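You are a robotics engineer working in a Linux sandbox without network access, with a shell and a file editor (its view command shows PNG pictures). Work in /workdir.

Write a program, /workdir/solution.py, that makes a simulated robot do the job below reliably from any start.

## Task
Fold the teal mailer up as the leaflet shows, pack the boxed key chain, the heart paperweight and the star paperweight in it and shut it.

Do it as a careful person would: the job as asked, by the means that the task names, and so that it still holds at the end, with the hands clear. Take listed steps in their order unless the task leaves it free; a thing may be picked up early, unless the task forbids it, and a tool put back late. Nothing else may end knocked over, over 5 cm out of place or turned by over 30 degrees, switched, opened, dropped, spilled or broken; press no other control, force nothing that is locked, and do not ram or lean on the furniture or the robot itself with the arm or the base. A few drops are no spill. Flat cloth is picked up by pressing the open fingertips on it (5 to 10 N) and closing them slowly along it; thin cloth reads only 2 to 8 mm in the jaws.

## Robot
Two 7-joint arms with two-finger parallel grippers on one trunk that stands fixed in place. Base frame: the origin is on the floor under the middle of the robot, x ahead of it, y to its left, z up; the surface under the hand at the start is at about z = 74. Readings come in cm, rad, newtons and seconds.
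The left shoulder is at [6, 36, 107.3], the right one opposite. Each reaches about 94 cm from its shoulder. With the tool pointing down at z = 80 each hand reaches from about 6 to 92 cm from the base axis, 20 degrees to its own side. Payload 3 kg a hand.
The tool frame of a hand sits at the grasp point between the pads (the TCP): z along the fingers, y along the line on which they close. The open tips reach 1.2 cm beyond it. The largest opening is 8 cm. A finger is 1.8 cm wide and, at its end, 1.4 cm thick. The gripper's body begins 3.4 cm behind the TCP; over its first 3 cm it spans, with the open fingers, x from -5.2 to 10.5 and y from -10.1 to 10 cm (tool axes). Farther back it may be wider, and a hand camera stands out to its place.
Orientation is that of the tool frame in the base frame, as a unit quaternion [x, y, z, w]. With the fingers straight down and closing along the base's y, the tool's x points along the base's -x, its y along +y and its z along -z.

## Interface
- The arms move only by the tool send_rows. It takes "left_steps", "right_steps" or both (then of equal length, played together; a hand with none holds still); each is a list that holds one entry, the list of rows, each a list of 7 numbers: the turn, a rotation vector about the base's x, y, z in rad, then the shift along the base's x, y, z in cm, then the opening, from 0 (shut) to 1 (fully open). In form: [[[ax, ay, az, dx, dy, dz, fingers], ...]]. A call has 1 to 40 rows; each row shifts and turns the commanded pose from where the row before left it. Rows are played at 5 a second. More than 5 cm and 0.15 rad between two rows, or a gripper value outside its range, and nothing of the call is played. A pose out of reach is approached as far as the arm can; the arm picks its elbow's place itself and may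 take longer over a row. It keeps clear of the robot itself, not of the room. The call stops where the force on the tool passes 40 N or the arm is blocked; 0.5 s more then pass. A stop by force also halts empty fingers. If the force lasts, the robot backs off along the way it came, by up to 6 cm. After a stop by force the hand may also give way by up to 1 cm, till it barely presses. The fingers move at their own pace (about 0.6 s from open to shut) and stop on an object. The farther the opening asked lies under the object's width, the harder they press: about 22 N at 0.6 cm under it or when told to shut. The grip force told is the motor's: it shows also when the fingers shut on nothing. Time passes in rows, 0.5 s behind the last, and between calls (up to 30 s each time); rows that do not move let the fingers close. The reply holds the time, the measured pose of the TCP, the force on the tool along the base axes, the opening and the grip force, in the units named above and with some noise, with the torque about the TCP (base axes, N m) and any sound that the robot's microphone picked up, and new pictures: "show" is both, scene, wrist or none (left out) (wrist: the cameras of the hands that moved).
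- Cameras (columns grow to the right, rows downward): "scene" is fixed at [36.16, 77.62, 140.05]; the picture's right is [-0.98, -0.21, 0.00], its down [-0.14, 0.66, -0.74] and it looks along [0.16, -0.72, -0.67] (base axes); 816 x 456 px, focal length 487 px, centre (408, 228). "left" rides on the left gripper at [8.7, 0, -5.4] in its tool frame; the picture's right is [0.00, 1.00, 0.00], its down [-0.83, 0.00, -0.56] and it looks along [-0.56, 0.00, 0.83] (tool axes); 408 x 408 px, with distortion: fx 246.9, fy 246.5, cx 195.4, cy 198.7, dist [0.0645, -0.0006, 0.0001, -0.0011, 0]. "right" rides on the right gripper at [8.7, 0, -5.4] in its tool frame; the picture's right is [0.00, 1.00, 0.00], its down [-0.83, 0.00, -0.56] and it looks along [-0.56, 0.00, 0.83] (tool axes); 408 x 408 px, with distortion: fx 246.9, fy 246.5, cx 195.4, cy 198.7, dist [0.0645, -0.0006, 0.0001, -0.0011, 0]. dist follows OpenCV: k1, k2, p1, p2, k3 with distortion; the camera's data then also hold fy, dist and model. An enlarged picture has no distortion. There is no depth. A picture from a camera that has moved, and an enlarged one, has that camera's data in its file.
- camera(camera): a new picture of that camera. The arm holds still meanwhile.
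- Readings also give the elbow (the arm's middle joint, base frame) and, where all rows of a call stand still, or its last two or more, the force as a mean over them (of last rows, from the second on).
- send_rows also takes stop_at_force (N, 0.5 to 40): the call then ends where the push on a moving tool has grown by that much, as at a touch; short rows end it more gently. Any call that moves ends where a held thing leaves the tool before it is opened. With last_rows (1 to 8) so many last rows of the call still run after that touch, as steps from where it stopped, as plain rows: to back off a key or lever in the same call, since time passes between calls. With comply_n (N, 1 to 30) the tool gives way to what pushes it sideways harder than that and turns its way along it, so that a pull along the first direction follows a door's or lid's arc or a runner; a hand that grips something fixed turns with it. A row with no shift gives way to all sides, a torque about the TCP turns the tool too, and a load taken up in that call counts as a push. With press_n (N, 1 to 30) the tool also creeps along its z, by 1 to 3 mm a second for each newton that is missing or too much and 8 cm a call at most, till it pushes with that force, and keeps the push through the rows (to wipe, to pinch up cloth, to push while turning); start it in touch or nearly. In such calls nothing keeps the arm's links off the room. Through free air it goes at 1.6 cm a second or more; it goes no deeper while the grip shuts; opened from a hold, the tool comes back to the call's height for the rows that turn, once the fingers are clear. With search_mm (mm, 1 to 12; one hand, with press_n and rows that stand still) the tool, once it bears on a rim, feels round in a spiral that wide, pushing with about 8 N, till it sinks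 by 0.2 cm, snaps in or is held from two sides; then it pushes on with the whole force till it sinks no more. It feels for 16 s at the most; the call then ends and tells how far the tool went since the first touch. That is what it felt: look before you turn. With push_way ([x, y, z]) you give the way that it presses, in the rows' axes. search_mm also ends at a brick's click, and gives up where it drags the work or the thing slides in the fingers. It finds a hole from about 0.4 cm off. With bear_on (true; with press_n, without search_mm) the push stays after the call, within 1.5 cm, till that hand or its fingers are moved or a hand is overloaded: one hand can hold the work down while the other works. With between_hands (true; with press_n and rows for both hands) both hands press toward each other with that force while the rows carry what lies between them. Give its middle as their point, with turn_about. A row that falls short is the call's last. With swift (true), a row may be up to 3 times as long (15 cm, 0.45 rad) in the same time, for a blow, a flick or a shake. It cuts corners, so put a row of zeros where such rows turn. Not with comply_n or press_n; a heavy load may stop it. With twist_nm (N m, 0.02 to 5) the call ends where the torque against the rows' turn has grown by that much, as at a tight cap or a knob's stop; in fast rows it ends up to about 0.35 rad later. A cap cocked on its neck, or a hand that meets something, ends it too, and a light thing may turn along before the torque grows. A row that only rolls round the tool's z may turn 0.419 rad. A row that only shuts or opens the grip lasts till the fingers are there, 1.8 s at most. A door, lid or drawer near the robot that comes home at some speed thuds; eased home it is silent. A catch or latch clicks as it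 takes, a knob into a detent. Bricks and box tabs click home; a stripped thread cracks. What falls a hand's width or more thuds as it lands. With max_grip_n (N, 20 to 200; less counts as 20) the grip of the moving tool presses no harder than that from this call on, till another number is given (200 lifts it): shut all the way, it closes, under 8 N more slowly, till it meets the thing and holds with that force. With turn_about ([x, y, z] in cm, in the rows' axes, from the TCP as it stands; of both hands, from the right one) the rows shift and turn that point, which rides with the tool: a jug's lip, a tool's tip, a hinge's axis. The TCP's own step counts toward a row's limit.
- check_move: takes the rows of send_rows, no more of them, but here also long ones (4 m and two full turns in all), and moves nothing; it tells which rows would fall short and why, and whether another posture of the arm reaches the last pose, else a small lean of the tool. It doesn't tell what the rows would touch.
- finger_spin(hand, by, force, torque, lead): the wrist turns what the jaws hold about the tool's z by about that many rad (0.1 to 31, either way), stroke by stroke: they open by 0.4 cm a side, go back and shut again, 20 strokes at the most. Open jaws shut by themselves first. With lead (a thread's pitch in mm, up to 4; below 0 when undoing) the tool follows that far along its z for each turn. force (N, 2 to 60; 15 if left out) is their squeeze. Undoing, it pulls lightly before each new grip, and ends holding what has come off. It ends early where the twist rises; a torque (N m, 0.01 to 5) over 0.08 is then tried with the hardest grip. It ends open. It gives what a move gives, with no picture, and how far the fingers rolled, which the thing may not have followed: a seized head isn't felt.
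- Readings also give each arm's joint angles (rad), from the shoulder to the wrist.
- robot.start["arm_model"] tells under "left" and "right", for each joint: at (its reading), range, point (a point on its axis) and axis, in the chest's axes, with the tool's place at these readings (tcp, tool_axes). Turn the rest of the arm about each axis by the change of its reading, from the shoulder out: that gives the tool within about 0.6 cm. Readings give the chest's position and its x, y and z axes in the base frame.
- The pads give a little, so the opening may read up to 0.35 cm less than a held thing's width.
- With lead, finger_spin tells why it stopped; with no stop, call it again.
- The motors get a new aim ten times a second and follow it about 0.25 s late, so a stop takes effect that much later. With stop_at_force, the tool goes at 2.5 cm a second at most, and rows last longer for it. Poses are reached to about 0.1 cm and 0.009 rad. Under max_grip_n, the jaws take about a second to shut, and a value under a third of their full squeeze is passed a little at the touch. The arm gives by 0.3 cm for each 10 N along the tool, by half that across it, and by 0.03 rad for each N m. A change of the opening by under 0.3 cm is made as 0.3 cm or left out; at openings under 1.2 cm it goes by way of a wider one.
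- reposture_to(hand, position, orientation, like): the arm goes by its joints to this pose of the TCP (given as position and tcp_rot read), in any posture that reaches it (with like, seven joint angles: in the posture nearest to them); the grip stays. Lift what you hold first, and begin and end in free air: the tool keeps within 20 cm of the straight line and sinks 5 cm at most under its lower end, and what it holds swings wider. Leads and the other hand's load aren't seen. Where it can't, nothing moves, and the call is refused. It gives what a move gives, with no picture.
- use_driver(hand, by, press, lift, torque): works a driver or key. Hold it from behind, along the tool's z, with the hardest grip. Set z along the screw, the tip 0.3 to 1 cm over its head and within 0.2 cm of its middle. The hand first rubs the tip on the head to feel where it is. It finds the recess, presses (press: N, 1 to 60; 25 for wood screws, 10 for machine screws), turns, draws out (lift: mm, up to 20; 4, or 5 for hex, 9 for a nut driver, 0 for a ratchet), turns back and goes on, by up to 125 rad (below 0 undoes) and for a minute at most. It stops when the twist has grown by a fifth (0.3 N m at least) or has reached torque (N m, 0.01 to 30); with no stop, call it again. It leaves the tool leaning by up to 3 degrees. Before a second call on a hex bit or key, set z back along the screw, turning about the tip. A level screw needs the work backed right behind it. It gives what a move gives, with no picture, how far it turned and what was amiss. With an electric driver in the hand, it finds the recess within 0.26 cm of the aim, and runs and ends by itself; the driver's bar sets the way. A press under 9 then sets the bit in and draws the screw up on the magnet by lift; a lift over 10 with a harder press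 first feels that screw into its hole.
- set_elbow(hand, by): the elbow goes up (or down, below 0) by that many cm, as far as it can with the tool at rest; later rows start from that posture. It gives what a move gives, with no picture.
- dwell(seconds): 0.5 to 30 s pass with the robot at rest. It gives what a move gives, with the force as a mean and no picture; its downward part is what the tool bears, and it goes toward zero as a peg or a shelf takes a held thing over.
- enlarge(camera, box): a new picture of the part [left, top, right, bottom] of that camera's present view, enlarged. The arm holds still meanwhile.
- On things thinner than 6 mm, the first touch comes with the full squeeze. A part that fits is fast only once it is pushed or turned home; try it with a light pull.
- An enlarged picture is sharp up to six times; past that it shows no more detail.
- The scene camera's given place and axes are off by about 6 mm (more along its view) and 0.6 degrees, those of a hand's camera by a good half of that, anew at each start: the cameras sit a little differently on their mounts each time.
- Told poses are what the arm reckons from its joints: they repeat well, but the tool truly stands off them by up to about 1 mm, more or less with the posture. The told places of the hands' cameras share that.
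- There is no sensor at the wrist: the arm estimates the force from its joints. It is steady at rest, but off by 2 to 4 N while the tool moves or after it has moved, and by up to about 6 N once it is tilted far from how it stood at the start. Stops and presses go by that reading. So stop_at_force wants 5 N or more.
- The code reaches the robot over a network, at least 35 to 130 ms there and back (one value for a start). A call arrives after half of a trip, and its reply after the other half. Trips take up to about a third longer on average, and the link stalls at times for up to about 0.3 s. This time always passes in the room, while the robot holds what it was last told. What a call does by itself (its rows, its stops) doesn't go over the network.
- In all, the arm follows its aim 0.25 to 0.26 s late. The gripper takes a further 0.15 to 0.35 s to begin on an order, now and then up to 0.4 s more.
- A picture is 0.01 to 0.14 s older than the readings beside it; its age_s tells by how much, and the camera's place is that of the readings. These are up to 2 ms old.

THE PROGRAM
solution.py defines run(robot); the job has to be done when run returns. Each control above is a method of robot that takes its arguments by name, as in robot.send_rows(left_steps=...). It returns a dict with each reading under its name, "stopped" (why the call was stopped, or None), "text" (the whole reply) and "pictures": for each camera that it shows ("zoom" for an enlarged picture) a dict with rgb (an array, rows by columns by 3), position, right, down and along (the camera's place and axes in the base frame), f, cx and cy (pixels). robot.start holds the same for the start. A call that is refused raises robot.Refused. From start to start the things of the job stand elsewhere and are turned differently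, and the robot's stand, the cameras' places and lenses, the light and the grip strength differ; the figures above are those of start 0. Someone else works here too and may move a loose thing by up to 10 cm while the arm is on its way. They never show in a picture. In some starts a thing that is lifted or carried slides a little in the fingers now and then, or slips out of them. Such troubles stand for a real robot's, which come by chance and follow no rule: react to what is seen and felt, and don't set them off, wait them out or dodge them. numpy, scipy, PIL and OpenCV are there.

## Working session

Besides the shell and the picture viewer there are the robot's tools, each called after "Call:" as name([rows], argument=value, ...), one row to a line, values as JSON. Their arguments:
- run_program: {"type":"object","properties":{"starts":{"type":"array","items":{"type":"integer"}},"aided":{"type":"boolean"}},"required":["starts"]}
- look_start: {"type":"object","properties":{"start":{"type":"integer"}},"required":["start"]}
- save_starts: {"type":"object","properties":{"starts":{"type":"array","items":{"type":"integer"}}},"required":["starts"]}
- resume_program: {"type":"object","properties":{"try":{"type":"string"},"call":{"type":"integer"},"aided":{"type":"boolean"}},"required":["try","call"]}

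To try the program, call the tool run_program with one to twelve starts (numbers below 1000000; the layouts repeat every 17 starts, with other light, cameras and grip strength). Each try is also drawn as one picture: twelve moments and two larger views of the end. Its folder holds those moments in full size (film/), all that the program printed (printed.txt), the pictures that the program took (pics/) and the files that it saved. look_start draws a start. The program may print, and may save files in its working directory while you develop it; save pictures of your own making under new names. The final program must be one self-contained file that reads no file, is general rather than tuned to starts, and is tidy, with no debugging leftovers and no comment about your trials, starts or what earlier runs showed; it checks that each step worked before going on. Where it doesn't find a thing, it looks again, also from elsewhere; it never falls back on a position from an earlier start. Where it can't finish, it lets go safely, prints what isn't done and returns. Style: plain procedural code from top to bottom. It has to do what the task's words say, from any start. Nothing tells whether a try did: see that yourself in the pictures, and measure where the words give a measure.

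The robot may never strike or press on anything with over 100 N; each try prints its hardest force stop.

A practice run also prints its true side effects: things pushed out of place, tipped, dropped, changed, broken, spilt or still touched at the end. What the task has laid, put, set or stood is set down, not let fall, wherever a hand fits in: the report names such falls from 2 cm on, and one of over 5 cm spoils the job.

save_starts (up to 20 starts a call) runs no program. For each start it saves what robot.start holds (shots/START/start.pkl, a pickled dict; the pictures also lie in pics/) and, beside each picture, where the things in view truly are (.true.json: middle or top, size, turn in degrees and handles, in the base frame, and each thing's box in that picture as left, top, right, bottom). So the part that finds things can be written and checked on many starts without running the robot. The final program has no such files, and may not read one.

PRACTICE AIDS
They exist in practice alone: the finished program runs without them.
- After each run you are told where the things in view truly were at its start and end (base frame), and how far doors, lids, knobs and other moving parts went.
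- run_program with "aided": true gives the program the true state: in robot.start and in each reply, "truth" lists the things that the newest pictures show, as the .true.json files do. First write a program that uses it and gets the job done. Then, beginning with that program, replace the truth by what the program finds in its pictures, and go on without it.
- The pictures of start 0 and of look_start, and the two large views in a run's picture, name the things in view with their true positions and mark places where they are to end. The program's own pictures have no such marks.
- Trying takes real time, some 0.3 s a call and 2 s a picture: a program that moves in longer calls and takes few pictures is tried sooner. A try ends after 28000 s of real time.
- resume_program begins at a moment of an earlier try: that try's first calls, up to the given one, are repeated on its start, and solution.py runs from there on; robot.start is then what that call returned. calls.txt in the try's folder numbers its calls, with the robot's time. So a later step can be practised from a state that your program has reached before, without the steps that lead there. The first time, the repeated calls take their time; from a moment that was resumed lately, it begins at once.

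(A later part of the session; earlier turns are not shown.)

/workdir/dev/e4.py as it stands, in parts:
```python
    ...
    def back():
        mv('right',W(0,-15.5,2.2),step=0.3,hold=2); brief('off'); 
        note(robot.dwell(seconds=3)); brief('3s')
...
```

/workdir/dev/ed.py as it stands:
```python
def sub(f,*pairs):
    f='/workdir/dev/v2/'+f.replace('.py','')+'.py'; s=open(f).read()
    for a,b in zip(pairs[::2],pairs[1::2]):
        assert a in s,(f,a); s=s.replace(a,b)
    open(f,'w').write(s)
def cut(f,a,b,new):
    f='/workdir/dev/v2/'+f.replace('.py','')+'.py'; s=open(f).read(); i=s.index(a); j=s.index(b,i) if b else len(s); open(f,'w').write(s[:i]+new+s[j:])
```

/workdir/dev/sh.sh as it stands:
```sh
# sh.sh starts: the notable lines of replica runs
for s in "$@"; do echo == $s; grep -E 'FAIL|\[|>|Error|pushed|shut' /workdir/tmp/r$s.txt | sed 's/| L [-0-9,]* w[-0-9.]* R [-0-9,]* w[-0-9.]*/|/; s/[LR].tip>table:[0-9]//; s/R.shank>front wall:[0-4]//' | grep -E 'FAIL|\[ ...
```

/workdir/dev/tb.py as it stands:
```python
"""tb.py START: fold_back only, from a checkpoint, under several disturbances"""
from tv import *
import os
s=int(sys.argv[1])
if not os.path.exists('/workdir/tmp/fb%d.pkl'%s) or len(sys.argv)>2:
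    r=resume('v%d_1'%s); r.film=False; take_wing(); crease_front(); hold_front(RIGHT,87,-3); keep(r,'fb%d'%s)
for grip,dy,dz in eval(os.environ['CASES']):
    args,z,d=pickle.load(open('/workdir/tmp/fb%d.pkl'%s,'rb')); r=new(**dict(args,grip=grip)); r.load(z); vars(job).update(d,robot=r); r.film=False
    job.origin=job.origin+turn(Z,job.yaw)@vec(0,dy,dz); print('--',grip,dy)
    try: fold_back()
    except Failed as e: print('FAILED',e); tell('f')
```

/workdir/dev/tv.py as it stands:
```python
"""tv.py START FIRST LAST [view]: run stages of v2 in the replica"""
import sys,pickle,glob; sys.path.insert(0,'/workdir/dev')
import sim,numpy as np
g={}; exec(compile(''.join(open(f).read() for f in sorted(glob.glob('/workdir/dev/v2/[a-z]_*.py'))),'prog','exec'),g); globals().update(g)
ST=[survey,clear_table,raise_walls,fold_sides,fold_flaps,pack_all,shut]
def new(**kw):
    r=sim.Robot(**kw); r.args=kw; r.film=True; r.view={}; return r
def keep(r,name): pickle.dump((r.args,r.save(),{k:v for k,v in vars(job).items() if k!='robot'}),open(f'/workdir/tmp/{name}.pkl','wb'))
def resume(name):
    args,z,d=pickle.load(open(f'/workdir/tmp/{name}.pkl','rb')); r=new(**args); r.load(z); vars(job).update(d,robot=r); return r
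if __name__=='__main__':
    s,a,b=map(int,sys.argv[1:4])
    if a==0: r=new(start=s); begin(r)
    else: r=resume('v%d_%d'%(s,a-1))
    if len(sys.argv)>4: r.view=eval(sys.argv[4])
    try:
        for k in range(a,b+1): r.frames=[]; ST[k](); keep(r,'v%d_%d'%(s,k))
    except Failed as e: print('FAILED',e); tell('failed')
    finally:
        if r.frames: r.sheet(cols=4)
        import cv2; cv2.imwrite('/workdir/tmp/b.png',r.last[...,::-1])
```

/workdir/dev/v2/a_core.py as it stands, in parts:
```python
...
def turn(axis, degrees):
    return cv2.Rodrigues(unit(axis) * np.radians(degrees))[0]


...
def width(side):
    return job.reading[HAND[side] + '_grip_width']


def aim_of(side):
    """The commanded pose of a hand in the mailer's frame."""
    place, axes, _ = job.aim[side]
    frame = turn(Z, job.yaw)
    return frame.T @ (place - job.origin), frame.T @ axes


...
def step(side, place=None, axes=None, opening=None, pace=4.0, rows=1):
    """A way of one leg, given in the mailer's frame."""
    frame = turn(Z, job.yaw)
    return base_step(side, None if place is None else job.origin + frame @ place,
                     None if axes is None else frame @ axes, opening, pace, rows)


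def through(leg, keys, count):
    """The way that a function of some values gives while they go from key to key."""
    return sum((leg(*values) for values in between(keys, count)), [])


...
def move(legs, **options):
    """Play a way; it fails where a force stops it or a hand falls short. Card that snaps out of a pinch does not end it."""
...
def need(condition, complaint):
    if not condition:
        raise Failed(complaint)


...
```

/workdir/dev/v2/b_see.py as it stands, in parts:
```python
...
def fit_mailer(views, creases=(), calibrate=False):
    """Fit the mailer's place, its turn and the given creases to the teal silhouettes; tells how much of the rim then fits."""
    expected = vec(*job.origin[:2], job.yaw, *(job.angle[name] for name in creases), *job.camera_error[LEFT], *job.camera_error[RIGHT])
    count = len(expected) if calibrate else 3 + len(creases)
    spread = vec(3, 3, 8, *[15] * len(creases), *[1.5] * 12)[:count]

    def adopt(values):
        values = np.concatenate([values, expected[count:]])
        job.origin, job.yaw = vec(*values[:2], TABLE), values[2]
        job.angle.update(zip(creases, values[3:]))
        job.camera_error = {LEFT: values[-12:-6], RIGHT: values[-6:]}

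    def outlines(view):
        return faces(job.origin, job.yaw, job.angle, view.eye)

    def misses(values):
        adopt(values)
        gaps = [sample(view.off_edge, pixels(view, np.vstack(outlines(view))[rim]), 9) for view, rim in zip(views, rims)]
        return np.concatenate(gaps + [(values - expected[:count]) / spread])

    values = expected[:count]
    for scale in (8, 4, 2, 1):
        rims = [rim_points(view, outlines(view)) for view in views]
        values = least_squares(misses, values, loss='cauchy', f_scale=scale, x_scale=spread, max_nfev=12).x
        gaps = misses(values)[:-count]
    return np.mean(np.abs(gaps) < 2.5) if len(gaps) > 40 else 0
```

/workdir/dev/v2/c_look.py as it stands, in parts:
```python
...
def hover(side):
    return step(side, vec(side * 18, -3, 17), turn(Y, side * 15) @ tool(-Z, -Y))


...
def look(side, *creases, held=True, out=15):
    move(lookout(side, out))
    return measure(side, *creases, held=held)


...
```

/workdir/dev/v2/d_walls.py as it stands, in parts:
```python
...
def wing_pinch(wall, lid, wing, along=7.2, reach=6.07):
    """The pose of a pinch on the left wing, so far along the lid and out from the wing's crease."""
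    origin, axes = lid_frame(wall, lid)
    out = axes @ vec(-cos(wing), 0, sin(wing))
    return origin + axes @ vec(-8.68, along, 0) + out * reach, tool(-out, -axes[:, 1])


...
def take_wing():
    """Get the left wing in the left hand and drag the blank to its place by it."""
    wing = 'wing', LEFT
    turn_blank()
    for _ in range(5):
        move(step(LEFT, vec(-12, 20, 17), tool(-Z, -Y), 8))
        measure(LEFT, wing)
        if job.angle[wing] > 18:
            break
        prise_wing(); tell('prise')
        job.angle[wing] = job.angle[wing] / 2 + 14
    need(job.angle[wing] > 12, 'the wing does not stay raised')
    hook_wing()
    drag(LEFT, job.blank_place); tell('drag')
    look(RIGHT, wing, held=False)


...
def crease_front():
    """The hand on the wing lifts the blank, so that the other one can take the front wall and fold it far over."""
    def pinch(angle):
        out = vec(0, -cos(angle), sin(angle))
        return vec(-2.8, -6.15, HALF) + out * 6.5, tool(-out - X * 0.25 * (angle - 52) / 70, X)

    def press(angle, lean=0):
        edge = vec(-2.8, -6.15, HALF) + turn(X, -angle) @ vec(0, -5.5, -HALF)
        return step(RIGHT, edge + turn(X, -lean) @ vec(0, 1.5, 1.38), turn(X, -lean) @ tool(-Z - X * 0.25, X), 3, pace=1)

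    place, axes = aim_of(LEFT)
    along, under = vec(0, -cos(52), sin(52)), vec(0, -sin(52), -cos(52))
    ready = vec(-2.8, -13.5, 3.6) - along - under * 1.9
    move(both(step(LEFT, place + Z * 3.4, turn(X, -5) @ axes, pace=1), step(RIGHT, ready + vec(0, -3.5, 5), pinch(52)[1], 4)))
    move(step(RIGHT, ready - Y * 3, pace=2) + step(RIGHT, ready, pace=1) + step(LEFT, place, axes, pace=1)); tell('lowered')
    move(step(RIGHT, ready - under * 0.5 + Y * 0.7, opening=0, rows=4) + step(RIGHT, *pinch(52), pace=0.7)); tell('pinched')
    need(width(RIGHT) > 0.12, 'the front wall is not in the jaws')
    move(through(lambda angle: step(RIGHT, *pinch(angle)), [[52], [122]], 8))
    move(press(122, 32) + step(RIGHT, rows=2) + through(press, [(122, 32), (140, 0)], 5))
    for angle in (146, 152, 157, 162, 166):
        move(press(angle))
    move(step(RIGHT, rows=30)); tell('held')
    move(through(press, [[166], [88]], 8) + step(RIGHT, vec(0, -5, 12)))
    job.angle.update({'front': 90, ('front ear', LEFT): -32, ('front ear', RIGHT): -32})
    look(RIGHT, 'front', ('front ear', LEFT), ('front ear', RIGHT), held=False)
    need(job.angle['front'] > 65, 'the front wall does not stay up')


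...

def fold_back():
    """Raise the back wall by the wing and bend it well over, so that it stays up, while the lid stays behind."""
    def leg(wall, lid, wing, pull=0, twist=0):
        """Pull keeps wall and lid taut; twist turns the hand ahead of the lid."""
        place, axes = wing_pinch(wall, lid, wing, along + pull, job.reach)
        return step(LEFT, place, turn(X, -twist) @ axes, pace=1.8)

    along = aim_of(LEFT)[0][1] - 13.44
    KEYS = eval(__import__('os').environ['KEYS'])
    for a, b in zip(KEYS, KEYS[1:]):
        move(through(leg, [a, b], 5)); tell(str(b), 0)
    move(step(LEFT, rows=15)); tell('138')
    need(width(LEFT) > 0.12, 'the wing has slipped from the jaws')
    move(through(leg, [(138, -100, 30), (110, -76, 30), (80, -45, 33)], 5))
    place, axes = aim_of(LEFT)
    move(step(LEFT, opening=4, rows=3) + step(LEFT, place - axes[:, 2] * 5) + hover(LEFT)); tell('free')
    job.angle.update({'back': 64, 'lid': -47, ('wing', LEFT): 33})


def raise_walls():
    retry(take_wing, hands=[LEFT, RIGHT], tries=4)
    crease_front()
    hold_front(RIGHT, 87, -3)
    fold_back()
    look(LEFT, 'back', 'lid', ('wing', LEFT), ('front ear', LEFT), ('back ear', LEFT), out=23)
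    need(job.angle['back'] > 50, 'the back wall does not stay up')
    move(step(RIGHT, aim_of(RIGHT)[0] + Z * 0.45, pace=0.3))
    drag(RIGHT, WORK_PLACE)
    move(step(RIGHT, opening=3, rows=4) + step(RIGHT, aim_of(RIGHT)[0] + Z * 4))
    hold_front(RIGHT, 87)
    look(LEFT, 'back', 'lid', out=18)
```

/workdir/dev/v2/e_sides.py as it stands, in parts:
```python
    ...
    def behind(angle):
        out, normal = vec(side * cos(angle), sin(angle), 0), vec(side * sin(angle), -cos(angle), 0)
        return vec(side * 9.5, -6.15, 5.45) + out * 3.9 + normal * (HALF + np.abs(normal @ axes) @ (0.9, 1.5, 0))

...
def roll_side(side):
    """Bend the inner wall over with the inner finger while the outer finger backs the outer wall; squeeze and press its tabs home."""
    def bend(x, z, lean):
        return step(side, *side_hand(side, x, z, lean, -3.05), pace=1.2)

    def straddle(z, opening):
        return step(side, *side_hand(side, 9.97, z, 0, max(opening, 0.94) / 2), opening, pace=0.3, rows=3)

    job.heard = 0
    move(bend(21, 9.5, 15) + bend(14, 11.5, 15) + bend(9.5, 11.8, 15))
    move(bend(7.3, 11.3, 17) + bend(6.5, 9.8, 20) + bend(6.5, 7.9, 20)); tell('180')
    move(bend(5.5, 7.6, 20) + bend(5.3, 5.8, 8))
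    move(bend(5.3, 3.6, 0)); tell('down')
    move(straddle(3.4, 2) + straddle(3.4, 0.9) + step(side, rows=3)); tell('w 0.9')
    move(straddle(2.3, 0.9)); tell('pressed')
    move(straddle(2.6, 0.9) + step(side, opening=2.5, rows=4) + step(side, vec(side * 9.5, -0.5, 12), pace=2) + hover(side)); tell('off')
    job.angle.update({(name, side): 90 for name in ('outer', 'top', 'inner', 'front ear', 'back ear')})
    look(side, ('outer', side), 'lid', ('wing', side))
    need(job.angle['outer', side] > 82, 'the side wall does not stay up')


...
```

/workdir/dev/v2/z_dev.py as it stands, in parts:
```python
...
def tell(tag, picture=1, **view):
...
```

```bash
cd /workdir/dev; grep -n "def tick" -A22 sim.py | cut -c1-260; export OMP_NUM_THREADS=1; (CASES="(12,0,0),(9,0,0)" KEYS="(0,0,65,0,0),(18,14,55,0,-3),(18,35,45,0,-5),(18,58,35,0,-3),(55,15,30,.1,0),(88,0,30,.2,0),(35,0,38,.2,10),(42,-35,38,0,6),(75,-62,30,0,0),(110,-80,30,0,0),(138,-100,30,0,0)" timeout 500 python tb.py 3 | cut -c1-150)
```

```text
119:    def tick(s):
120-        s.crease(); d=s.d
121-        for h in s.arm:
122-            q=s.gq[h]
123-            while q and q[0][0]<=d.time: s.g[h]=q.pop(0)[1]
124-            s.gw[h]+=np.clip((s.g[h] if s.g[h]>0 else -1.5)-s.gw[h],-.13,.13); d.ctrl[s.ai[h]]=s.gw[h]/200
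125-        mujoco.mj_step(s.m,d,5)
126-    def watch(s):
127-        d=s.d; f=np.zeros(6)
128-        for i in range(d.ncon):
129-            a,b=d.contact.geom[i]
130-            if s.ishand[a] or s.ishand[b]:
131-                if s.ishand[b]: a,b=b,a
132-                mujoco.mj_contactForce(s.m,d,i,f)
133-                if f[0]>.02: k=(s.gn[a].split('#')[0],s.gn[b].split('#')[0]); s.hits[k]=max(s.hits.get(k,0),f[0])
134-        B={h:a.balls(a.q) for h,a in s.arm.items()}; l,r=B['left'],B['right']
135-        s.low('arms',(np.linalg.norm(l[:,None,:3]-r[None,:,:3],axis=2)-l[:,None,3]-r[None,:,3]).min())
136-        for h,b in B.items():
137-            s.low(h[0]+' table',(b[:-11,2]-b[:-11,3]).min()-74); a=s.arm[h]; mg=np.minimum(a.q-a.rng[:,0],a.rng[:,1]-a.q); s.low(h[0]+' q%d'%(mg.argmin()+1),mg.min()*10)
138-            if s.leaf:
139-                t=s.leaf; u=Rot.from_euler('z',-t['yaw'],degrees=True).apply(b[:,:3]-[*t['centre'][:2],74]); w,dp,H=max(t['size'][:2])/2,min(t['size'][:2])/2,t['size'][2]
140-                if t['size'][0]<t['size'][1]: u=u[:,[1,0,2]]
141-                y=np.abs(u[:,1]); n=np.array([H,dp])/np.hypot(H,dp); gap=np.maximum((y-dp)*n[0]+u[:,2]*n[1],u[:,2]-H)
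-- 12 0
#1 207 (18, 14, 55, 0, -3): d -0.0,-0.0,0.3 -0/2 | F89 B12 lid19 lfe-33 lw55 rfe-33 | L 1,0,0 w0.28 R -0,-1,12 w0.28 
#2 208 (18, 35, 45, 0, -5): d -0.0,-0.0,0.3 -0/2 | lid40 lw45 | L 1,-1,0 w0.30 R -0,-1,12 w0.28 [l q6 1.2] [l q2 1.2]
#3 210 (18, 58, 35, 0, -3): d -0.0,-0.0,0.3 0/1 | B14 lid62 lw35 | L 1,0,0 w0.28 R -0,-1,11 w0.28 L.cam>l inner wall:1 L.cam>l wall top:0 [l table -2.
#4 212 (55, 15, 30, 0.1, 0): d -0.1,-0.2,1.7 0/14 | F101 B12 lid55 lw33 | L 1,4,1 w0.57 R -0,-1,12 w0.28 [l table -0.9] [l q6 0.0]
#5 213 (88, 0, 30, 0.2, 0): d -0.1,-0.2,1.8 1/15 | B41 lid54 lw37 | L 1,3,2 w1.02 R -0,-0,11 w0.28 [l table 0.5] [l q6 0.0]
#6 216 (35, 0, 38, 0.2, 10): d -0.0,-0.1,0.8 0/6 | F94 B15 lid15 lw40 | L -2,1,-0 w0.54 R 0,-1,10 w0.28 [l table 1.9] [l q6 0.0] [l SHORT -1.0]
#7 217 (42, -35, 38, 0, 6): d -0.0,-0.1,0.7 0/5 | F92 lid-1 lfe-32 rfe-32 | L -2,3,-0 w0.69 R 0,-1,9 w0.28 [l SHORT -5.2] [l q6 0.0]
#8 219 (75, -62, 30, 0, 0): d -0.1,-0.1,0.2 1/0 | F88 B34 lid8 lw38 | L -0,4,0 w1.24 R 0,-2,9 w0.28 [l SHORT -4.7] [l q6 0.0]
#9 221 (110, -80, 30, 0, 0): d -0.3,0.2,0.1 3/0 | B47 lid24 lw48 | L 1,4,2 w1.80 R 1,-1,8 w0.33 [l SHORT -2.5] [l q6 0.0]
#10 222 (138, -100, 30, 0, 0): d -0.1,0.0,0.1 1/0 | B9 lid18 | L 0,0,0 w-0.15 R 0,-0,5 w0.28 [l q6 0.2]
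#11 226 138: d -0.1,0.0,0.1 1/0 |  | L 0,0,0 w-0.15 R 0,-0,5 w0.28 [l q6 1.2]
FAILED the wing has slipped from the jaws
#11 226 f: d -0.1,0.0,0.1 1/0 |  | L 0,0,0 w-0.15 R 0,-0,5 w0.28 
-- 9 0
#12 207 (18, 14, 55, 0, -3): d -0.0,-0.0,0.3 -0/2 | B13 lfe-33 lw55 rfe-33 | L 1,1,0 w0.28 R -0,-0,8 w0.29 
#13 208 (18, 35, 45, 0, -5): d -0.0,-0.0,0.3 -0/2 | lid39 lw45 | L 1,-0,0 w0.33 R -0,-0,8 w0.29 [l q6 1.2] [l q2 1.2]
#14 210 (18, 58, 35, 0, -3): d -0.0,-0.0,0.3 0/1 | lid61 lw35 | L 1,0,0 w0.30 R -0,-0,8 w0.29 L.cam>l inner wall:0 L.cam>l wall top:1 [l table -2.2] [
#15 212 (55, 15, 30, 0.1, 0): d -0.1,-0.2,1.7 0/15 | F102 B11 lid56 | L 1,3,1 w0.62 R -0,-1,8 w0.29 [l table -0.9] [l q6 0.0]
#16 213 (88, 0, 30, 0.2, 0): d -0.3,-0.2,2.5 2/22 | F108 B22 lid69 lw41 | L 2,4,2 w1.25 R -0,0,8 w0.32 [l table 0.5] [l q6 0.0]
#17 216 (35, 0, 38, 0.2, 10): d -0.1,-0.1,1.2 1/10 | F97 B4 lid22 lw43 | L -2,1,-0 w0.59 R -0,-1,7 w0.29 [l table 1.9] [l q6 0.0] [l SHORT -1.0]
#18 217 (42, -35, 38, 0, 6): d -0.1,-0.1,1.1 0/9 | B2 lid8 lfe-32 rfe-32 | L -1,2,-0 w0.77 R 0,-1,6 w0.29 [l SHORT -5.2] [l q6 0.0]
#19 219 (75, -62, 30, 0, 0): d -0.2,-0.1,1.0 1/8 | B8 lid29 | L 0,3,0 w1.41 R 0,-2,6 w0.29 [l SHORT -4.7] [l q6 0.0]
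#20 221 (110, -80, 30, 0, 0): d -0.8,0.2,1.2 6/10 | B14 lid49 lw60 | L 0,3,1 w1.92 R -0,-1,5 w0.45 [l SHORT -2.5] [l q6 0.0]
#21 222 (138, -100, 30, 0, 0): d -0.8,0.4,0.1 7/0 | F86 B0 lid20 lw49 | L 0,0,0 w-0.13 R -0,-0,4 w0.45 [l q6 0.2]
#22 226 138: d -0.8,0.4,0.1 7/0 |  | L 0,0,0 w-0.13 R -0,-0,3 w0.45 [l q6 1.2]
FAILED the wing has slipped from the jaws
#22 226 f: d -0.8,0.4,0.1 7/0 |  | L 0,0,0 w-0.13 R -0,-0,3 w0.45 
```

```bash
cd /workdir/dev; export OMP_NUM_THREADS=1; (CASES="(12,0,0),(9,0,0)" KEYS="(0,0,65,0,0),(35,0,50,.2,0),(60,0,25,.2,0),(82,0,0,.2,0),(78,0,-25,.2,4),(88,-22,-25,0,4),(100,-45,-15,0,2),(118,-75,20,0,0),(138,-100,30,0,0)" timeout 500 python tb.py 3 | cut -c1-170)
```

```text
-- 12 0
#1 207 (35, 0, 50, 0.2, 0): d -0.0,-0.1,0.8 0/6 | F93 B18 lid14 lfe-33 lw50 rfe-33 | L 0,4,1 w0.28 R -0,-1,12 w0.28 
#2 208 (60, 0, 25, 0.2, 0): d -0.1,-0.0,0.3 0/2 | F89 B54 lid6 lw26 | L 0,2,1 w0.29 R -0,-1,12 w0.28 
#3 210 (82, 0, 0, 0.2, 0): d -0.1,-0.0,0.2 0/1 | B79 lid3 lw1 | L -0,1,0 w0.28 R -0,-1,11 w0.28 
#4 212 (78, 0, -25, 0.2, 4): d -0.0,-0.0,0.3 0/1 | lid-4 lw-24 | L -2,2,0 w0.28 R -0,-1,11 w0.28 
#5 213 (88, -22, -25, 0, 4): d -0.0,-0.0,0.1 0/0 | F87 B86 lid-20 | L -2,3,2 w0.34 R -0,-1,10 w0.28 
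#6 215 (100, -45, -15, 0, 2): d -0.0,-0.0,0.1 0/0 | B98 lid-44 lw-14 | L -1,3,2 w0.28 R -0,-1,10 w0.28 
#7 216 (118, -75, 20, 0, 0): d -0.0,-0.0,0.1 0/0 | B117 lid-73 lw20 | L -0,2,3 w0.28 R -0,-1,10 w0.28 
#8 218 (138, -100, 30, 0, 0): d -0.0,-0.0,0.1 0/0 | B137 lid-98 lfe-32 lw29 rfe-32 | L -1,2,4 w0.28 R 0,-1,10 w0.28 
#9 222 138: d -0.0,-0.0,0.1 0/0 | lbe-2 rbe-2 | L -1,2,3 w0.28 R 0,-1,9 w0.28 
#11 227 free: d -0.0,-0.0,0.1 0/0 | B70 lid-52 lbe-0 lw18 rbe-0 | L 0,0,0 w4.00 R 0,-1,8 w0.28 
-- 9 0
#12 207 (35, 0, 50, 0.2, 0): d -0.0,-0.1,0.8 0/6 | F93 B17 lid15 lfe-33 lw51 rfe-33 | L -0,4,1 w0.29 R -0,-1,9 w0.29 
#13 208 (60, 0, 25, 0.2, 0): d -0.1,-0.1,0.4 0/2 | F90 B51 lid9 lw26 | L -0,2,1 w0.32 R -0,-1,8 w0.29 
#14 210 (82, 0, 0, 0.2, 0): d -0.0,-0.1,0.2 0/1 | B77 lid5 lw2 | L -1,2,0 w0.30 R -0,-1,8 w0.29 
#15 212 (78, 0, -25, 0.2, 4): d -0.0,-0.1,0.3 0/2 | lid-3 lw-24 | L -2,2,0 w0.29 R 0,-1,7 w0.29 
#16 213 (88, -22, -25, 0, 4): d -0.0,-0.1,0.1 0/0 | F87 B85 lid-18 | L -2,4,4 w0.39 R 0,-1,7 w0.29 
#17 215 (100, -45, -15, 0, 2): d -0.0,-0.1,0.1 0/0 | B98 lid-43 lw-14 | L -0,3,3 w0.30 R 0,-1,7 w0.29 
#18 216 (118, -75, 20, 0, 0): d -0.0,-0.1,0.1 0/0 | B116 lid-73 lw20 | L -0,2,3 w0.28 R 0,-1,7 w0.29 
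#19 218 (138, -100, 30, 0, 0): d -0.0,-0.1,0.1 0/0 | B136 lid-97 lfe-32 lw29 rfe-32 | L -1,2,4 w0.28 R 0,-1,6 w0.29 
#20 222 138: d -0.0,-0.1,0.1 0/0 |  | L -0,1,3 w0.28 R 0,-1,6 w0.29 
#22 227 free: d -0.0,-0.1,0.1 0/0 | B69 lid-52 lw18 | L 0,0,0 w4.00 R 0,-1,5 w0.29 
```

```bash
cd /workdir/dev; export OMP_NUM_THREADS=1; K="(0,0,65,0,0),(35,0,50,.2,0),(60,0,25,.2,0),(84,0,0,.2,0),(76,0,-30,.2,4),(86,-22,-30,0,4),(100,-45,-15,0,2),(118,-75,20,0,0),(138,-100,30,0,0)"; (CASES="(7,0,0),(9,.4,0),(9,-.4,0),(5.5,0,0)" KEYS=$K timeout 500 python tb.py 3 | grep -e '^--' -e '(86' -e '(100' -e ' 138:' -e '\[' | cut -c1-150)
```

```text
-- 7 0
#5 213 (86, -22, -30, 0, 4): d 0.1,-0.1,0.1 -1/0 | B81 lid-17 | L -1,4,5 w0.47 R 2,-1,5 w0.29 
#6 215 (100, -45, -15, 0, 2): d 0.1,-0.0,0.2 -0/0 | F87 B97 lid-41 lw-14 | L 1,3,4 w0.36 R 2,-0,5 w0.29 
#9 222 138: d 0.0,-0.0,0.1 0/0 |  | L -0,1,3 w0.29 R 1,-0,4 w0.29 
-- 9 0.4
#16 213 (86, -22, -30, 0, 4): d -0.0,-0.5,0.1 0/0 | B84 lid-22 | L -2,4,4 w0.29 R 0,-1,7 w0.29 
#17 215 (100, -45, -15, 0, 2): d -0.0,-0.5,0.1 0/0 | B99 lid-46 lw-15 | L -0,3,5 w0.28 R 0,-1,7 w0.29 
#20 222 138: d -0.0,-0.5,0.1 0/0 |  | L -1,1,4 w0.29 R 0,-1,6 w0.29 
-- 9 -0.4
#27 213 (86, -22, -30, 0, 4): d -0.0,0.3,0.1 0/0 | F87 B82 lid-13 | L -1,3,2 w0.48 R 0,-1,7 w0.29 
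#28 215 (100, -45, -15, 0, 2): d -0.0,0.3,0.1 0/0 | B96 lid-37 lw-14 | L 0,3,4 w0.42 R 0,-1,6 w0.29 
#31 222 138: d -0.0,0.3,0.1 0/0 |  | L 0,2,2 w0.29 R 0,-1,6 w0.29 
-- 5.5 0
#38 213 (86, -22, -30, 0, 4): d 0.3,-0.3,0.1 -2/0 | F88 B50 lw25 | L -1,2,2 w1.07 R 1,-1,3 w0.34 
#39 215 (100, -45, -15, 0, 2): d 0.1,-0.1,0.1 -1/0 | B12 lid2 lw34 | L 0,0,0 w-0.10 R 1,-0,2 w0.29 
#42 222 138: d 0.1,-0.1,0.1 -1/0 | B14 lw31 | L 0,0,0 w-0.10 R 1,-0,2 w0.29 
```

```bash
cd /workdir/dev; python - <<'EOF'
from ed import *
cut('d_walls','def fold_back():','''def raise_walls''','''def fold_back():
    """Raise the back wall by the wing and bend it well over, so that it stays up, while the lid stays behind.

    A pinch bears little twist, so the lid's crease is broken by a push from behind the lid's plane, with the wing bent back.
    """
    def leg(wall, lid, wing, pull=0, twist=0):
        place, axes = wing_pinch(wall, lid, wing, along + pull, job.reach)
        return step(LEFT, place, turn(X, -twist) @ axes, pace=1.8)

    along = aim_of(LEFT)[0][1] - 13.44
    move(through(leg, [(0, 0, 65, 0, 0), (35, 0, 50, 0.2, 0), (60, 0, 25, 0.2, 0), (84, 0, 0, 0.2, 0), (76, 0, -30, 0.2, 4)], 5)); tell('76')
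    move(through(leg, [(76, 0, -30, 0.2, 4), (86, -22, -30, 0, 4), (100, -45, -15, 0, 2)], 5)); tell('100')
    move(through(leg, [(100, -45, -15), (118, -75, 20), (139, -100, 32)], 5) + step(LEFT, rows=20)); tell('138')
    need(0.12 < width(LEFT) < 0.8, 'the wing has slipped in the jaws')
    move(through(leg, [(139, -100, 32), (110, -76, 50), (90, -58, 58), (78, -45, 33)], 5))
    place, axes = aim_of(LEFT)
    move(step(LEFT, opening=4, rows=3) + step(LEFT, place - axes[:, 2] * 5) + hover(LEFT)); tell('free')
    job.angle.update({'back': 62, 'lid': -47, ('wing', LEFT): 30})


''')
sub('d_walls',"""    look(RIGHT, 'front', ('front ear', LEFT), ('front ear', RIGHT), held=False)
    need(job.angle['front'] > 65, 'the front wall does not stay up')
""","""    look(RIGHT, held=False)
""","""look(LEFT, 'back', 'lid', ('wing', LEFT), ('front ear', LEFT), ('back ear', LEFT), out=23)""","""look(LEFT, 'back', 'lid', ('wing', LEFT), out=23)""",
"""    look(RIGHT, wing, held=False)""","""    look(RIGHT, held=False)""")
sub('b_see',"""        return np.concatenate(gaps + [(values - expected[:count]) / spread])
""","""        gaps = np.concatenate(gaps)
        return np.concatenate([np.sign(gaps) * scale * np.sqrt(np.log1p((gaps / scale) ** 2)), (values - expected[:count]) / spread])
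""","""least_squares(misses, values, loss='cauchy', f_scale=scale, x_scale=spread, max_nfev=12).x""","""least_squares(misses, values, x_scale=spread, max_nfev=12).x""",
"np.mean(np.abs(gaps) < 2.5)","np.mean(np.abs(gaps) < 1.4)")
cut('e_sides',"    move(straddle(3.4, 2) +","    job.angle.update({(name, side)","""    move(straddle(3.9, 2) + straddle(3.9, 0.5) + step(side, rows=3)); tell('w 0.5')
    if width(side) > 1.05:
        move(straddle(3.9, 0) + step(side, rows=3)); tell('w 0')
    need(width(side) < 1.15, 'the inner wall does not go down')
    move(straddle(3.9, 0.9) + straddle(2.45, 0.9)); tell('pressed')
    move(straddle(2.7, 0.9) + step(side, opening=2.5, rows=4) + step(side, vec(side * 9.5, -0.5, 12), pace=2) + hover(side)); tell('off')
""")
EOF
export OMP_NUM_THREADS=1; (GRIP=10 timeout 560 python tv.py 3 0 6 > ../tmp/r3.txt 2>&1 & GRIP=24 timeout 560 python tv.py 4 0 6 > ../tmp/r4.txt 2>&1; wait); sed -n '/hook/,$p' ../tmp/r3.txt | sed 's/ |  | / | /' | cut -c1-140; sh sh.sh 4
```

```text
#111 177 hook: d 0.0,0.1,0.4 0/2 | lw84 | L -0,0,-0 w0.28 R 0,0,0 w8.00 
#112 178 touched: d 0.0,0.1,0.2 -0/0 | L -0,0,0 w0.28 R 0,0,0 w8.00 
#112 178 reach 6.14: d 0.0,0.1,0.2 -0/0 | L -0,0,0 w0.28 R 0,0,0 w8.00 
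#114 181 drag: d -0.1,0.1,0.2 -0/0 | lw65 | L -0,0,-0 w0.28 R 0,0,0 w8.00 
  v0 q1.00 d 0.0,0.0,0.2 0/0 
#118 189 lowered: d 0.1,0.2,1.3 0/7 | F2 B4 lid4 | L -0,0,0 w0.28 R 0,-0,-0 w4.01 R.shank>front wall:3
#119 190 pinched: d 0.2,0.2,0.7 1/5 | F40 lid1 | L -0,0,0 w0.28 R -0,0,1 w0.49 R.shank>front wall:10
#127 207 held: d 0.4,0.4,0.1 1/0 | F163 B-0 lfe-63 rfe-63 | L -1,2,2 w0.28 R 0,-2,5 w3.04 
  v0 q0.97 d 0.1,-0.0,0.1 0/0 
#131 216 holds: d 0.0,-0.0,0.2 0/0 | F87 lfe-33 rfe-33 | L 0,0,0 w0.28 R -0,-1,9 w0.28 
#132 221 76: d 0.0,-0.0,0.3 0/2 | F89 B75 lid-4 lw-30 | L -2,2,0 w0.28 R -0,-1,8 w0.28 
#133 224 100: d 0.0,-0.0,0.1 0/0 | F87 B98 lid-44 lw-14 | L -0,3,3 w0.29 R 0,-1,8 w0.28 
#134 230 138: d 0.0,-0.0,0.1 0/0 | B137 lid-98 lfe-31 lbe-3 lw31 rfe-31 rbe-3 | L -0,1,4 w0.28 R 0,-1,7 w0.28 
#136 237 free: d 0.0,-0.0,0.1 0/0 | B72 lid-51 lbe-0 lw29 rbe-0 | L 0,0,0 w4.00 R 0,-1,6 w0.28 
  v0 q0.99 d 0.0,0.1,0.1 0/0 B68/71 lid-48/-51 lw27/28
#142 246 holds: d 0.1,-0.0,0.2 0/0 | B68 lid-54 lw26 | L 0,0,0 w8.00 R 0,-0,10 w0.28 
  v0 q0.99 d 0.0,0.0,0.2 0/0 B67/68 lid-53/-54
#146 256 ear in: d 0.1,0.1,0.2 -0/0 | B67 lid-55 lfe160 lw24 | L -1,1,0 w-0.14 R 1,-0,7 w0.28 L.shank>l front ear:2 [l q4 0.7]
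#147 257 ear free: d 0.1,0.1,0.2 -0/0 | lfe94 | L 0,0,0 w-0.14 R 1,0,7 w0.28 
#148 263 ear 65: d 0.1,0.0,0.2 -0/0 | B87 lfe93 lbe58 rfe-30 | L -1,1,0 w-0.14 R 1,-0,6 w0.28 L.shank>l back ear:1
#149 266 ear round: d 0.4,0.2,0.1 -2/0 | B80 lbe116 lw22 | L -3,0,1 w5.50 R 2,-0,5 w0.30 L.cam>l lid wing:0
#151 271 ear squeezed: d 0.2,0.0,0.1 -1/0 | B87 lid-64 lfe91 lbe172 lw25 | L -2,1,10 w0.65 R 2,-1,4 w0.28 L.palm>l lid wing:1 L.shank>back w
#153 281 ear 65: d 0.1,-0.1,0.2 -2/0 | lfe90 lw23 rbe66 | L -2,0,6 w0.66 R 1,1,1 w-0.14 L.bracket>l lid wing:1 R.shank>r back ear:0
#154 284 ear round: d 0.4,0.2,0.2 0/0 | rbe129 rw10 | L -3,2,6 w0.65 R 4,-0,-1 w5.51 L.bracket>l lid wing:2 R.palm>r lid wing:2
#156 288 ear squeezed: d 0.4,0.2,0.2 0/1 | rbe172 rw16 | L -2,1,4 w0.65 R 5,-0,2 w0.75 L.bracket>l lid wing:3 R.palm>r lid wing:6 R.bracket>
  v0 q0.99 d 0.2,-0.0,0.2 -0/0 lid-65/-62 lfe90/88
#163 301 lifted: d 0.2,-0.5,3.0 -2/23 | F89 B85 lid-61 lfe88 lbe100 lo2 rw14 | L 0,0,0 w6.50 R -0,-0,-0 w0.73 R.palm>r lid wing:4 R.bracket>
#165 305 down: d 0.3,0.2,0.2 0/0 | lid-56 lo13 lt9 li9 rw8 | L -1,-0,-0 w6.52 R 3,0,2 w0.74 R.palm>r lid wing:5 R.bracket>r lid wing:4 L.sha
#166 310 upright: d 0.3,0.0,0.2 1/0 | lfe90 lbe98 lo89 rw11 | L -0,0,0 w6.51 R 2,0,1 w0.76 R.palm>r lid wing:5 R.bracket>r lid wing:4
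#167 312 let go: d 0.3,-0.0,0.2 1/0 | lo49 lt1 li1 | L 0,0,0 w3.30 R 1,-0,1 w0.75 R.palm>r lid wing:4 R.bracket>r lid wing:2
#169 318 180: d 0.3,-0.0,0.2 1/0 | lo88 lt82 li17 | L 0,0,4 w3.34 R 2,0,1 w0.75 R.palm>r lid wing:3 R.bracket>r lid wing:2 L.shank>l inner w
#171 320 down: d 0.2,-0.0,0.2 1/0 | lbe91 lo89 lt96 li54 | L 1,-0,1 w3.32 R 0,-0,1 w0.75 R.palm>r lid wing:3 R.bracket>r lid wing:2
    heard: click, click
#172 323 w 0.5: d 0.1,-0.0,0.2 0/0 | lt90 li90 | L 1,1,-1 w0.92 R -1,-1,1 w0.73 R.palm>r lid wing:3 R.bracket>r lid wing:1
#173 325 pressed: d 0.1,-0.0,0.2 0/0 | L 1,-0,17 w0.94 R -0,-1,1 w0.73 R.palm>r lid wing:3 R.bracket>r lid wing:1 L.palm>l wall top:4
#174 328 off: d 0.1,-0.0,0.2 0/1 | L 0,0,0 w2.50 R 0,-0,0 w0.72 R.palm>r lid wing:2 R.bracket>r lid wing:1 L.palm>l wall top:5
  v0 q1.00 d 0.1,-0.1,0.2 -1/1 lo90/90 lid-57/-56 lw22/22
#178 337 holds: d 0.0,0.1,0.2 0/1 | rw9 | L 1,-0,10 w0.28 R 1,0,-0 w0.72 R.palm>r lid wing:3 R.bracket>r lid wing:3
  v0 q1.00 d -0.1,-0.1,0.2 0/0 lid-58/-55 rfe-34/-29
#183 352 ear in: d -0.0,0.1,0.2 0/0 | rfe161 rbe99 rw2 | L -1,-0,6 w0.28 R 1,1,0 w-0.14 R.palm>r lid wing:1 R.shank>r front ear:2
#184 353 ear free: d -0.0,0.1,0.1 0/0 | rfe95 | L -1,-0,6 w0.28 R 0,0,0 w-0.14 
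#186 357 lifted: d 0.0,0.8,3.0 0/23 | ro-3 | L 0,-0,-1 w0.28 R -0,0,1 w6.51 
#188 361 down: d -0.1,0.2,0.2 1/0 | lid-58 rfe93 ro14 rt8 ri8 | L -0,0,5 w0.28 R 0,-0,-0 w6.51 R.shank>r inner wall:1
#189 366 upright: d -0.1,0.2,0.1 1/0 | rbe97 ro90 | L -0,0,5 w0.28 R 0,-0,0 w6.51 
#190 369 let go: d -0.1,0.2,0.1 1/0 | ro50 rt0 ri0 | L -0,0,4 w0.28 R 0,0,0 w3.30 
#192 374 180: d -0.1,0.1,0.1 1/0 | rfe91 ro88 rt81 ri17 | L -2,0,4 w0.28 R -0,-0,4 w3.34 R.shank>r inner wall:2
#194 377 down: d -0.1,0.1,0.1 1/0 | lid-56 rbe90 rt93 ri56 | L -2,0,3 w0.28 R -1,-0,1 w3.32 
    heard: click, click
#195 379 w 0.5: d -0.0,0.1,0.2 0/0 | ro90 rt90 ri90 | L 0,0,3 w0.28 R -0,-1,-1 w0.92 
#196 381 pressed: d -0.0,0.1,0.1 0/0 | L 0,0,2 w0.28 R -0,0,17 w0.94 R.palm>r wall top:8
#197 385 off: d -0.0,0.1,0.1 0/0 | L 0,0,2 w0.28 R 0,0,0 w2.50 R.palm>r wall top:7
  v0 q1.00 d -0.0,-0.1,0.1 0/0 ro91/90 lid-59/-56 rw2/2
#200 392 wing pinched: d -0.0,0.0,0.3 0/1 | lid-53 rw8 | L 0,0,2 w0.28 R 0,0,-0 w0.29 
#204 409 wing squeezed: d -0.8,0.6,0.5 8/2 | B90 lid-58 rw133 | L -3,-1,3 w0.49 R 3,3,1 w1.40 
#205 414 wing done: d -0.1,0.0,0.2 0/0 | B84 lid-55 rw78 | L -0,-0,-0 w0.28 R 0,0,0 w6.00 
#206 418 holds: d -0.1,0.0,0.2 0/0 | rw76 | L -0,-0,-1 w0.28 R -0,1,8 w0.28 
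  v0 q0.99 d 0.1,-0.1,0.2 -0/0 lid-59/-56 lw23/22 rw80/75
#210 430 wing pinched: d 0.2,0.1,0.2 -1/1 | lid-53 rw74 | L -1,0,-0 w0.29 R -1,1,5 w0.28 
#214 447 wing squeezed: d 1.0,0.8,0.5 -7/2 | B90 lid-60 lw143 | L -2,1,0 w1.40 R 3,1,4 w0.49 
#215 452 wing done: d 0.3,0.0,0.1 -1/0 | B84 lid-57 lw84 rw72 | L 0,0,0 w6.00 R 0,-0,2 w0.28 
  v0 q1.00 d 0.1,-0.0,0.1 -0/0 lid-60/-57
#219 462 tuck pinched: d 0.0,-0.0,0.2 -0/0 | B89 lid-33 tuck11 lw80 | L -0,-0,-0 w0.29 R 0,-0,2 w0.28 
#220 467 tuck bent: d 0.0,-0.0,0.1 -0/0 | B87 lid-78 tuck122 | L -0,1,1 w0.29 R 0,-0,1 w0.28 
#221 470 tuck free: d 0.0,-0.0,0.1 -0/0 | B84 lid-54 tuck68 | L 0,0,0 w3.00 R 0,-0,1 w0.28 
  v0 q1.00 d 0.1,-0.0,0.1 -0/0 lid-58/-55 tuck61/67
  v0 box 0.91 e0.0,-0.0 0; sta 0.87 e-0.2,0.2 0; hea 0.87 e-0.2,0.3 -55
  v0 box 0.93 e-0.2,-0.0 0; sta 0.79 e-0.4,0.4 6
#232 488 gripped: d 0.0,-0.0,0.1 -0/0 | tuck65 lw78 | L 0,0,0 w8.00 R 0,0,-0 w5.20 
  v0 q0.97 d 0.1,0.0,0.1 0/0 lid-59/-55 tuck58/65
#237 495 in: d 0.1,0.0,0.1 0/0 | L 0,0,0 w8.00 R 0,0,-0 w5.20 
#238 499 packed: d 0.1,0.0,0.1 0/0 | L 0,0,0 w8.00 R 0,0,0 w6.40 
  v0 sta 0.88 e-0.1,-0.2 0; hea 0.87 e-0.1,-0.0 -1
  v0 sta 0.79 e-0.2,-0.3 -3; hea 0.94 e-0.2,0.0 -1
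#245 508 gripped: d 0.1,0.0,0.1 0/0 | L 0,0,0 w8.00 R 0,0,-0 w4.45 
  v0 q0.97 d 0.1,-0.0,0.1 0/0 lid-60/-56 tuck58/64
#250 516 in: d 0.1,-0.0,0.1 0/0 | L 0,0,0 w8.00 R 0,0,-1 w4.44 
#251 519 packed: d 0.1,-0.0,0.1 0/0 | L 0,0,0 w8.00 R 0,0,0 w5.64 
  v0 sta 0.85 e-0.1,0.0 3
  v0 sta 0.87 e-0.2,-0.0 -3
#258 527 gripped: d 0.1,-0.0,0.1 0/0 | L 0,0,0 w8.00 R 0,0,0 w4.26 
  v0 q0.97 d 0.1,-0.0,0.1 0/0 lid-60/-56 tuck58/64
#263 535 in: d 0.1,-0.0,0.1 0/0 | L 0,0,0 w8.00 R 0,0,-0 w4.26 
#264 538 packed: d 0.1,-0.0,0.1 0/0 | L 0,0,0 w8.00 R 0,0,0 w5.46 
  v0 box 0.80 e0.1,0.0 0
  v0 q0.97 d 0.1,0.0,0.1 0/0 lid-60/-56 tuck58/64 rw86/71
  v0 q1.00 d -0.0,-0.1,0.1 0/0 lid-59/-56 tuck58/64 lw82/77
  v0 q1.00 d -0.0,-0.1,0.1 0/0 lid-60/-56 tuck58/64
#272 549 holds: d -0.0,-0.1,0.1 0/0 | L 0,0,8 w7.00 R 0,0,0 w8.00 
#274 558 28: d 0.8,-4.9,2.2 -27/12 | B90 lid-13 lw73 rw76 | L 2,0,3 w7.00 R 0,1,-0 w-0.14 R.cam>r lid wing:0 R.shank>lid:2
#276 563 42: d 0.1,-9.4,3.3 -50/17 | lid-29 | L 2,-0,3 w7.01 R 0,0,-0 w5.10 
#277 566 66: d -0.0,-9.7,2.5 -51/14 | lid-33 lw74 | L 1,-1,3 w7.02 R 0,0,-0 w5.10 R.cam>lid:0
#279 574 pressed: d -0.6,-10.9,2.6 -58/15 | rw73 | L 1,-1,3 w7.02 R 0,0,-0 w5.10 R.cam>lid:1
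#281 583 shut: d -0.6,-11.3,0.1 -59/0 | B84 lid-46 tuck67 lw76 | L 0,0,0 w7.00 R 0,0,0 w5.10 R.cam>lid:0 R.palm>tuck flap:1
  v0 q0.42 d 6.0,-5.4,0.1 -56/0 lid103/-45 tuck90/68
FAILED the mailer is not as expected
#283 586 failed: d 6.0,-5.4,0.1 -56/0 | L 0,0,0 w7.00 R 0,0,0 w8.00 
== 4
#60  91 pushed: d 6.3,-7.6,0.1 36/0 |  | 
#71 111 pushed: d 4.6,-6.2,0.1 28/0 |  | 
#101 164 pinched: d 0.2,-0.1,0.5 0/3 | F47 lid-2 | R.shank>front wall:5
#109 180 held: d 0.3,0.4,0.1 1/0 | F163 B-0 lid1 lfe-63 rfe-63 | [r q3 0.3]
#124 219 holds: d 0.1,-0.0,0.2 0/0 | B66 lid-55 lw26 | [l q4 1.4]
#128 229 ear in: d 0.1,0.1,0.2 -1/0 | lfe160 lw24 | L.shank>l front ear:2 [l q4 0.7]
#130 236 ear 65: d 0.0,0.1,0.2 -0/0 | B88 lfe93 lbe56 rfe-30 | L.shank>l back ear:1
#131 239 ear round: d 0.2,0.2,0.1 -2/0 | B77 lbe118 lw22 | L.cam>l lid wing:0
#133 244 ear squeezed: d 0.2,0.1,0.1 -1/0 | B87 lid-66 lfe91 lbe172 lw28 | L.palm>l lid wing:0 L.bracket>l lid wing:1
#135 254 ear 65: d 0.2,0.1,0.2 -1/0 | lfe90 lw25 rbe68 | L.bracket>l lid wing:1 R.shank>r back ear:0
#136 257 ear round: d 0.3,0.3,0.2 0/0 | rbe127 rw11 | L.bracket>l lid wing:2 R.palm>r lid wing:3
#138 261 ear squeezed: d 0.3,0.2,0.2 0/0 | F89 rbe172 rw21 | L.bracket>l lid wing:3 R.palm>r lid wing:5 R.bracket>r lid wing:3
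#145 274 lifted: d 0.1,-0.5,2.8 -3/20 | lid-58 lbe100 lw23 lo4 rw13 | R.palm>r lid wing:4 R.bracket>r lid wing:3
#147 278 down: d 0.0,0.2,0.2 -0/0 | lid-59 lfe88 lw29 lo14 lt8 li8 | R.palm>r lid wing:5 R.bracket>r lid wing:4 L.shank>l inner wall:2 L.palm>l lid wing:0
#148 283 upright: d 0.0,0.2,0.1 -0/0 | lid-61 lfe90 lbe98 lw27 lo90 rw15 | R.palm>r lid wing:5 R.bracket>r lid wing:4
#149 286 let go: d 0.0,0.2,0.2 -0/0 | lo50 lt0 li0 | R.palm>r lid wing:4 R.bracket>r lid wing:3 L.shank>l inner wall:0
#151 291 180: d 0.0,0.2,0.1 -1/0 | lw25 lo88 lt81 li17 | R.palm>r lid wing:3 R.bracket>r lid wing:3 L.shank>l inner wall:1
#153 293 down: d -0.0,0.3,0.1 -1/0 | lbe92 lo90 lt97 li50 | R.palm>r lid wing:3 R.bracket>r lid wing:3
#154 296 w 0.5: d -0.0,0.2,0.3 -0/2 | lbe90 lt90 li90 | R.palm>r lid wing:3 R.bracket>r lid wing:3
#155 298 pressed: d -0.0,0.2,0.1 -0/0 |  | R.palm>r lid wing:3 R.bracket>r lid wing:3 L.palm>l wall top:9
#156 302 off: d -0.1,0.2,0.1 -0/0 |  | R.palm>r lid wing:3 R.bracket>r lid wing:3 L.palm>l wall top:8
#160 310 holds: d -0.0,0.1,0.1 -0/0 | B86 lw23 | R.palm>r lid wing:3 R.bracket>r lid wing:2
#165 325 ear in: d -0.0,0.2,0.2 0/0 | B84 lid-56 rfe162 rbe99 rw4 | R.palm>r lid wing:1 R.shank>r front ear:2
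#170 334 down: d -0.1,0.2,0.2 1/0 | lid-58 rfe93 ro14 rt8 ri8 | R.shank>r inner wall:1
#171 339 upright: d -0.1,0.2,0.2 1/0 | rbe97 ro90 | [arms 2.7]
#172 342 let go: d -0.1,0.2,0.2 1/0 | ro49 rt0 ri0 | R.shank>r inner wall:0
#174 348 180: d -0.1,0.2,0.1 1/0 | rfe91 ro88 rt81 ri17 | R.shank>r inner wall:1
#178 354 pressed: d -0.1,0.1,0.1 1/0 |  | R.palm>r wall top:8
#179 358 off: d -0.1,0.1,0.1 1/0 |  | R.palm>r wall top:5
#201 435 tuck pinched: d -0.0,0.1,0.2 -1/1 | B89 lid-34 tuck11 lw90 | R.palm>r lid wing:1
#256 532 28: d -0.1,-0.0,0.1 0/0 | B90 lid24 | R.shank>lid:1
#258 537 42: d -0.1,-0.0,0.1 0/0 | B84 lid52 tuck106 rw88 | R.shank>lid:1
#261 547 pressed: d -0.1,-0.0,0.1 0/0 | F85 B90 lid91 tuck88 | R.shank>lid:2
#263 556 shut: d -0.1,-0.0,0.1 0/0 |  | 
```

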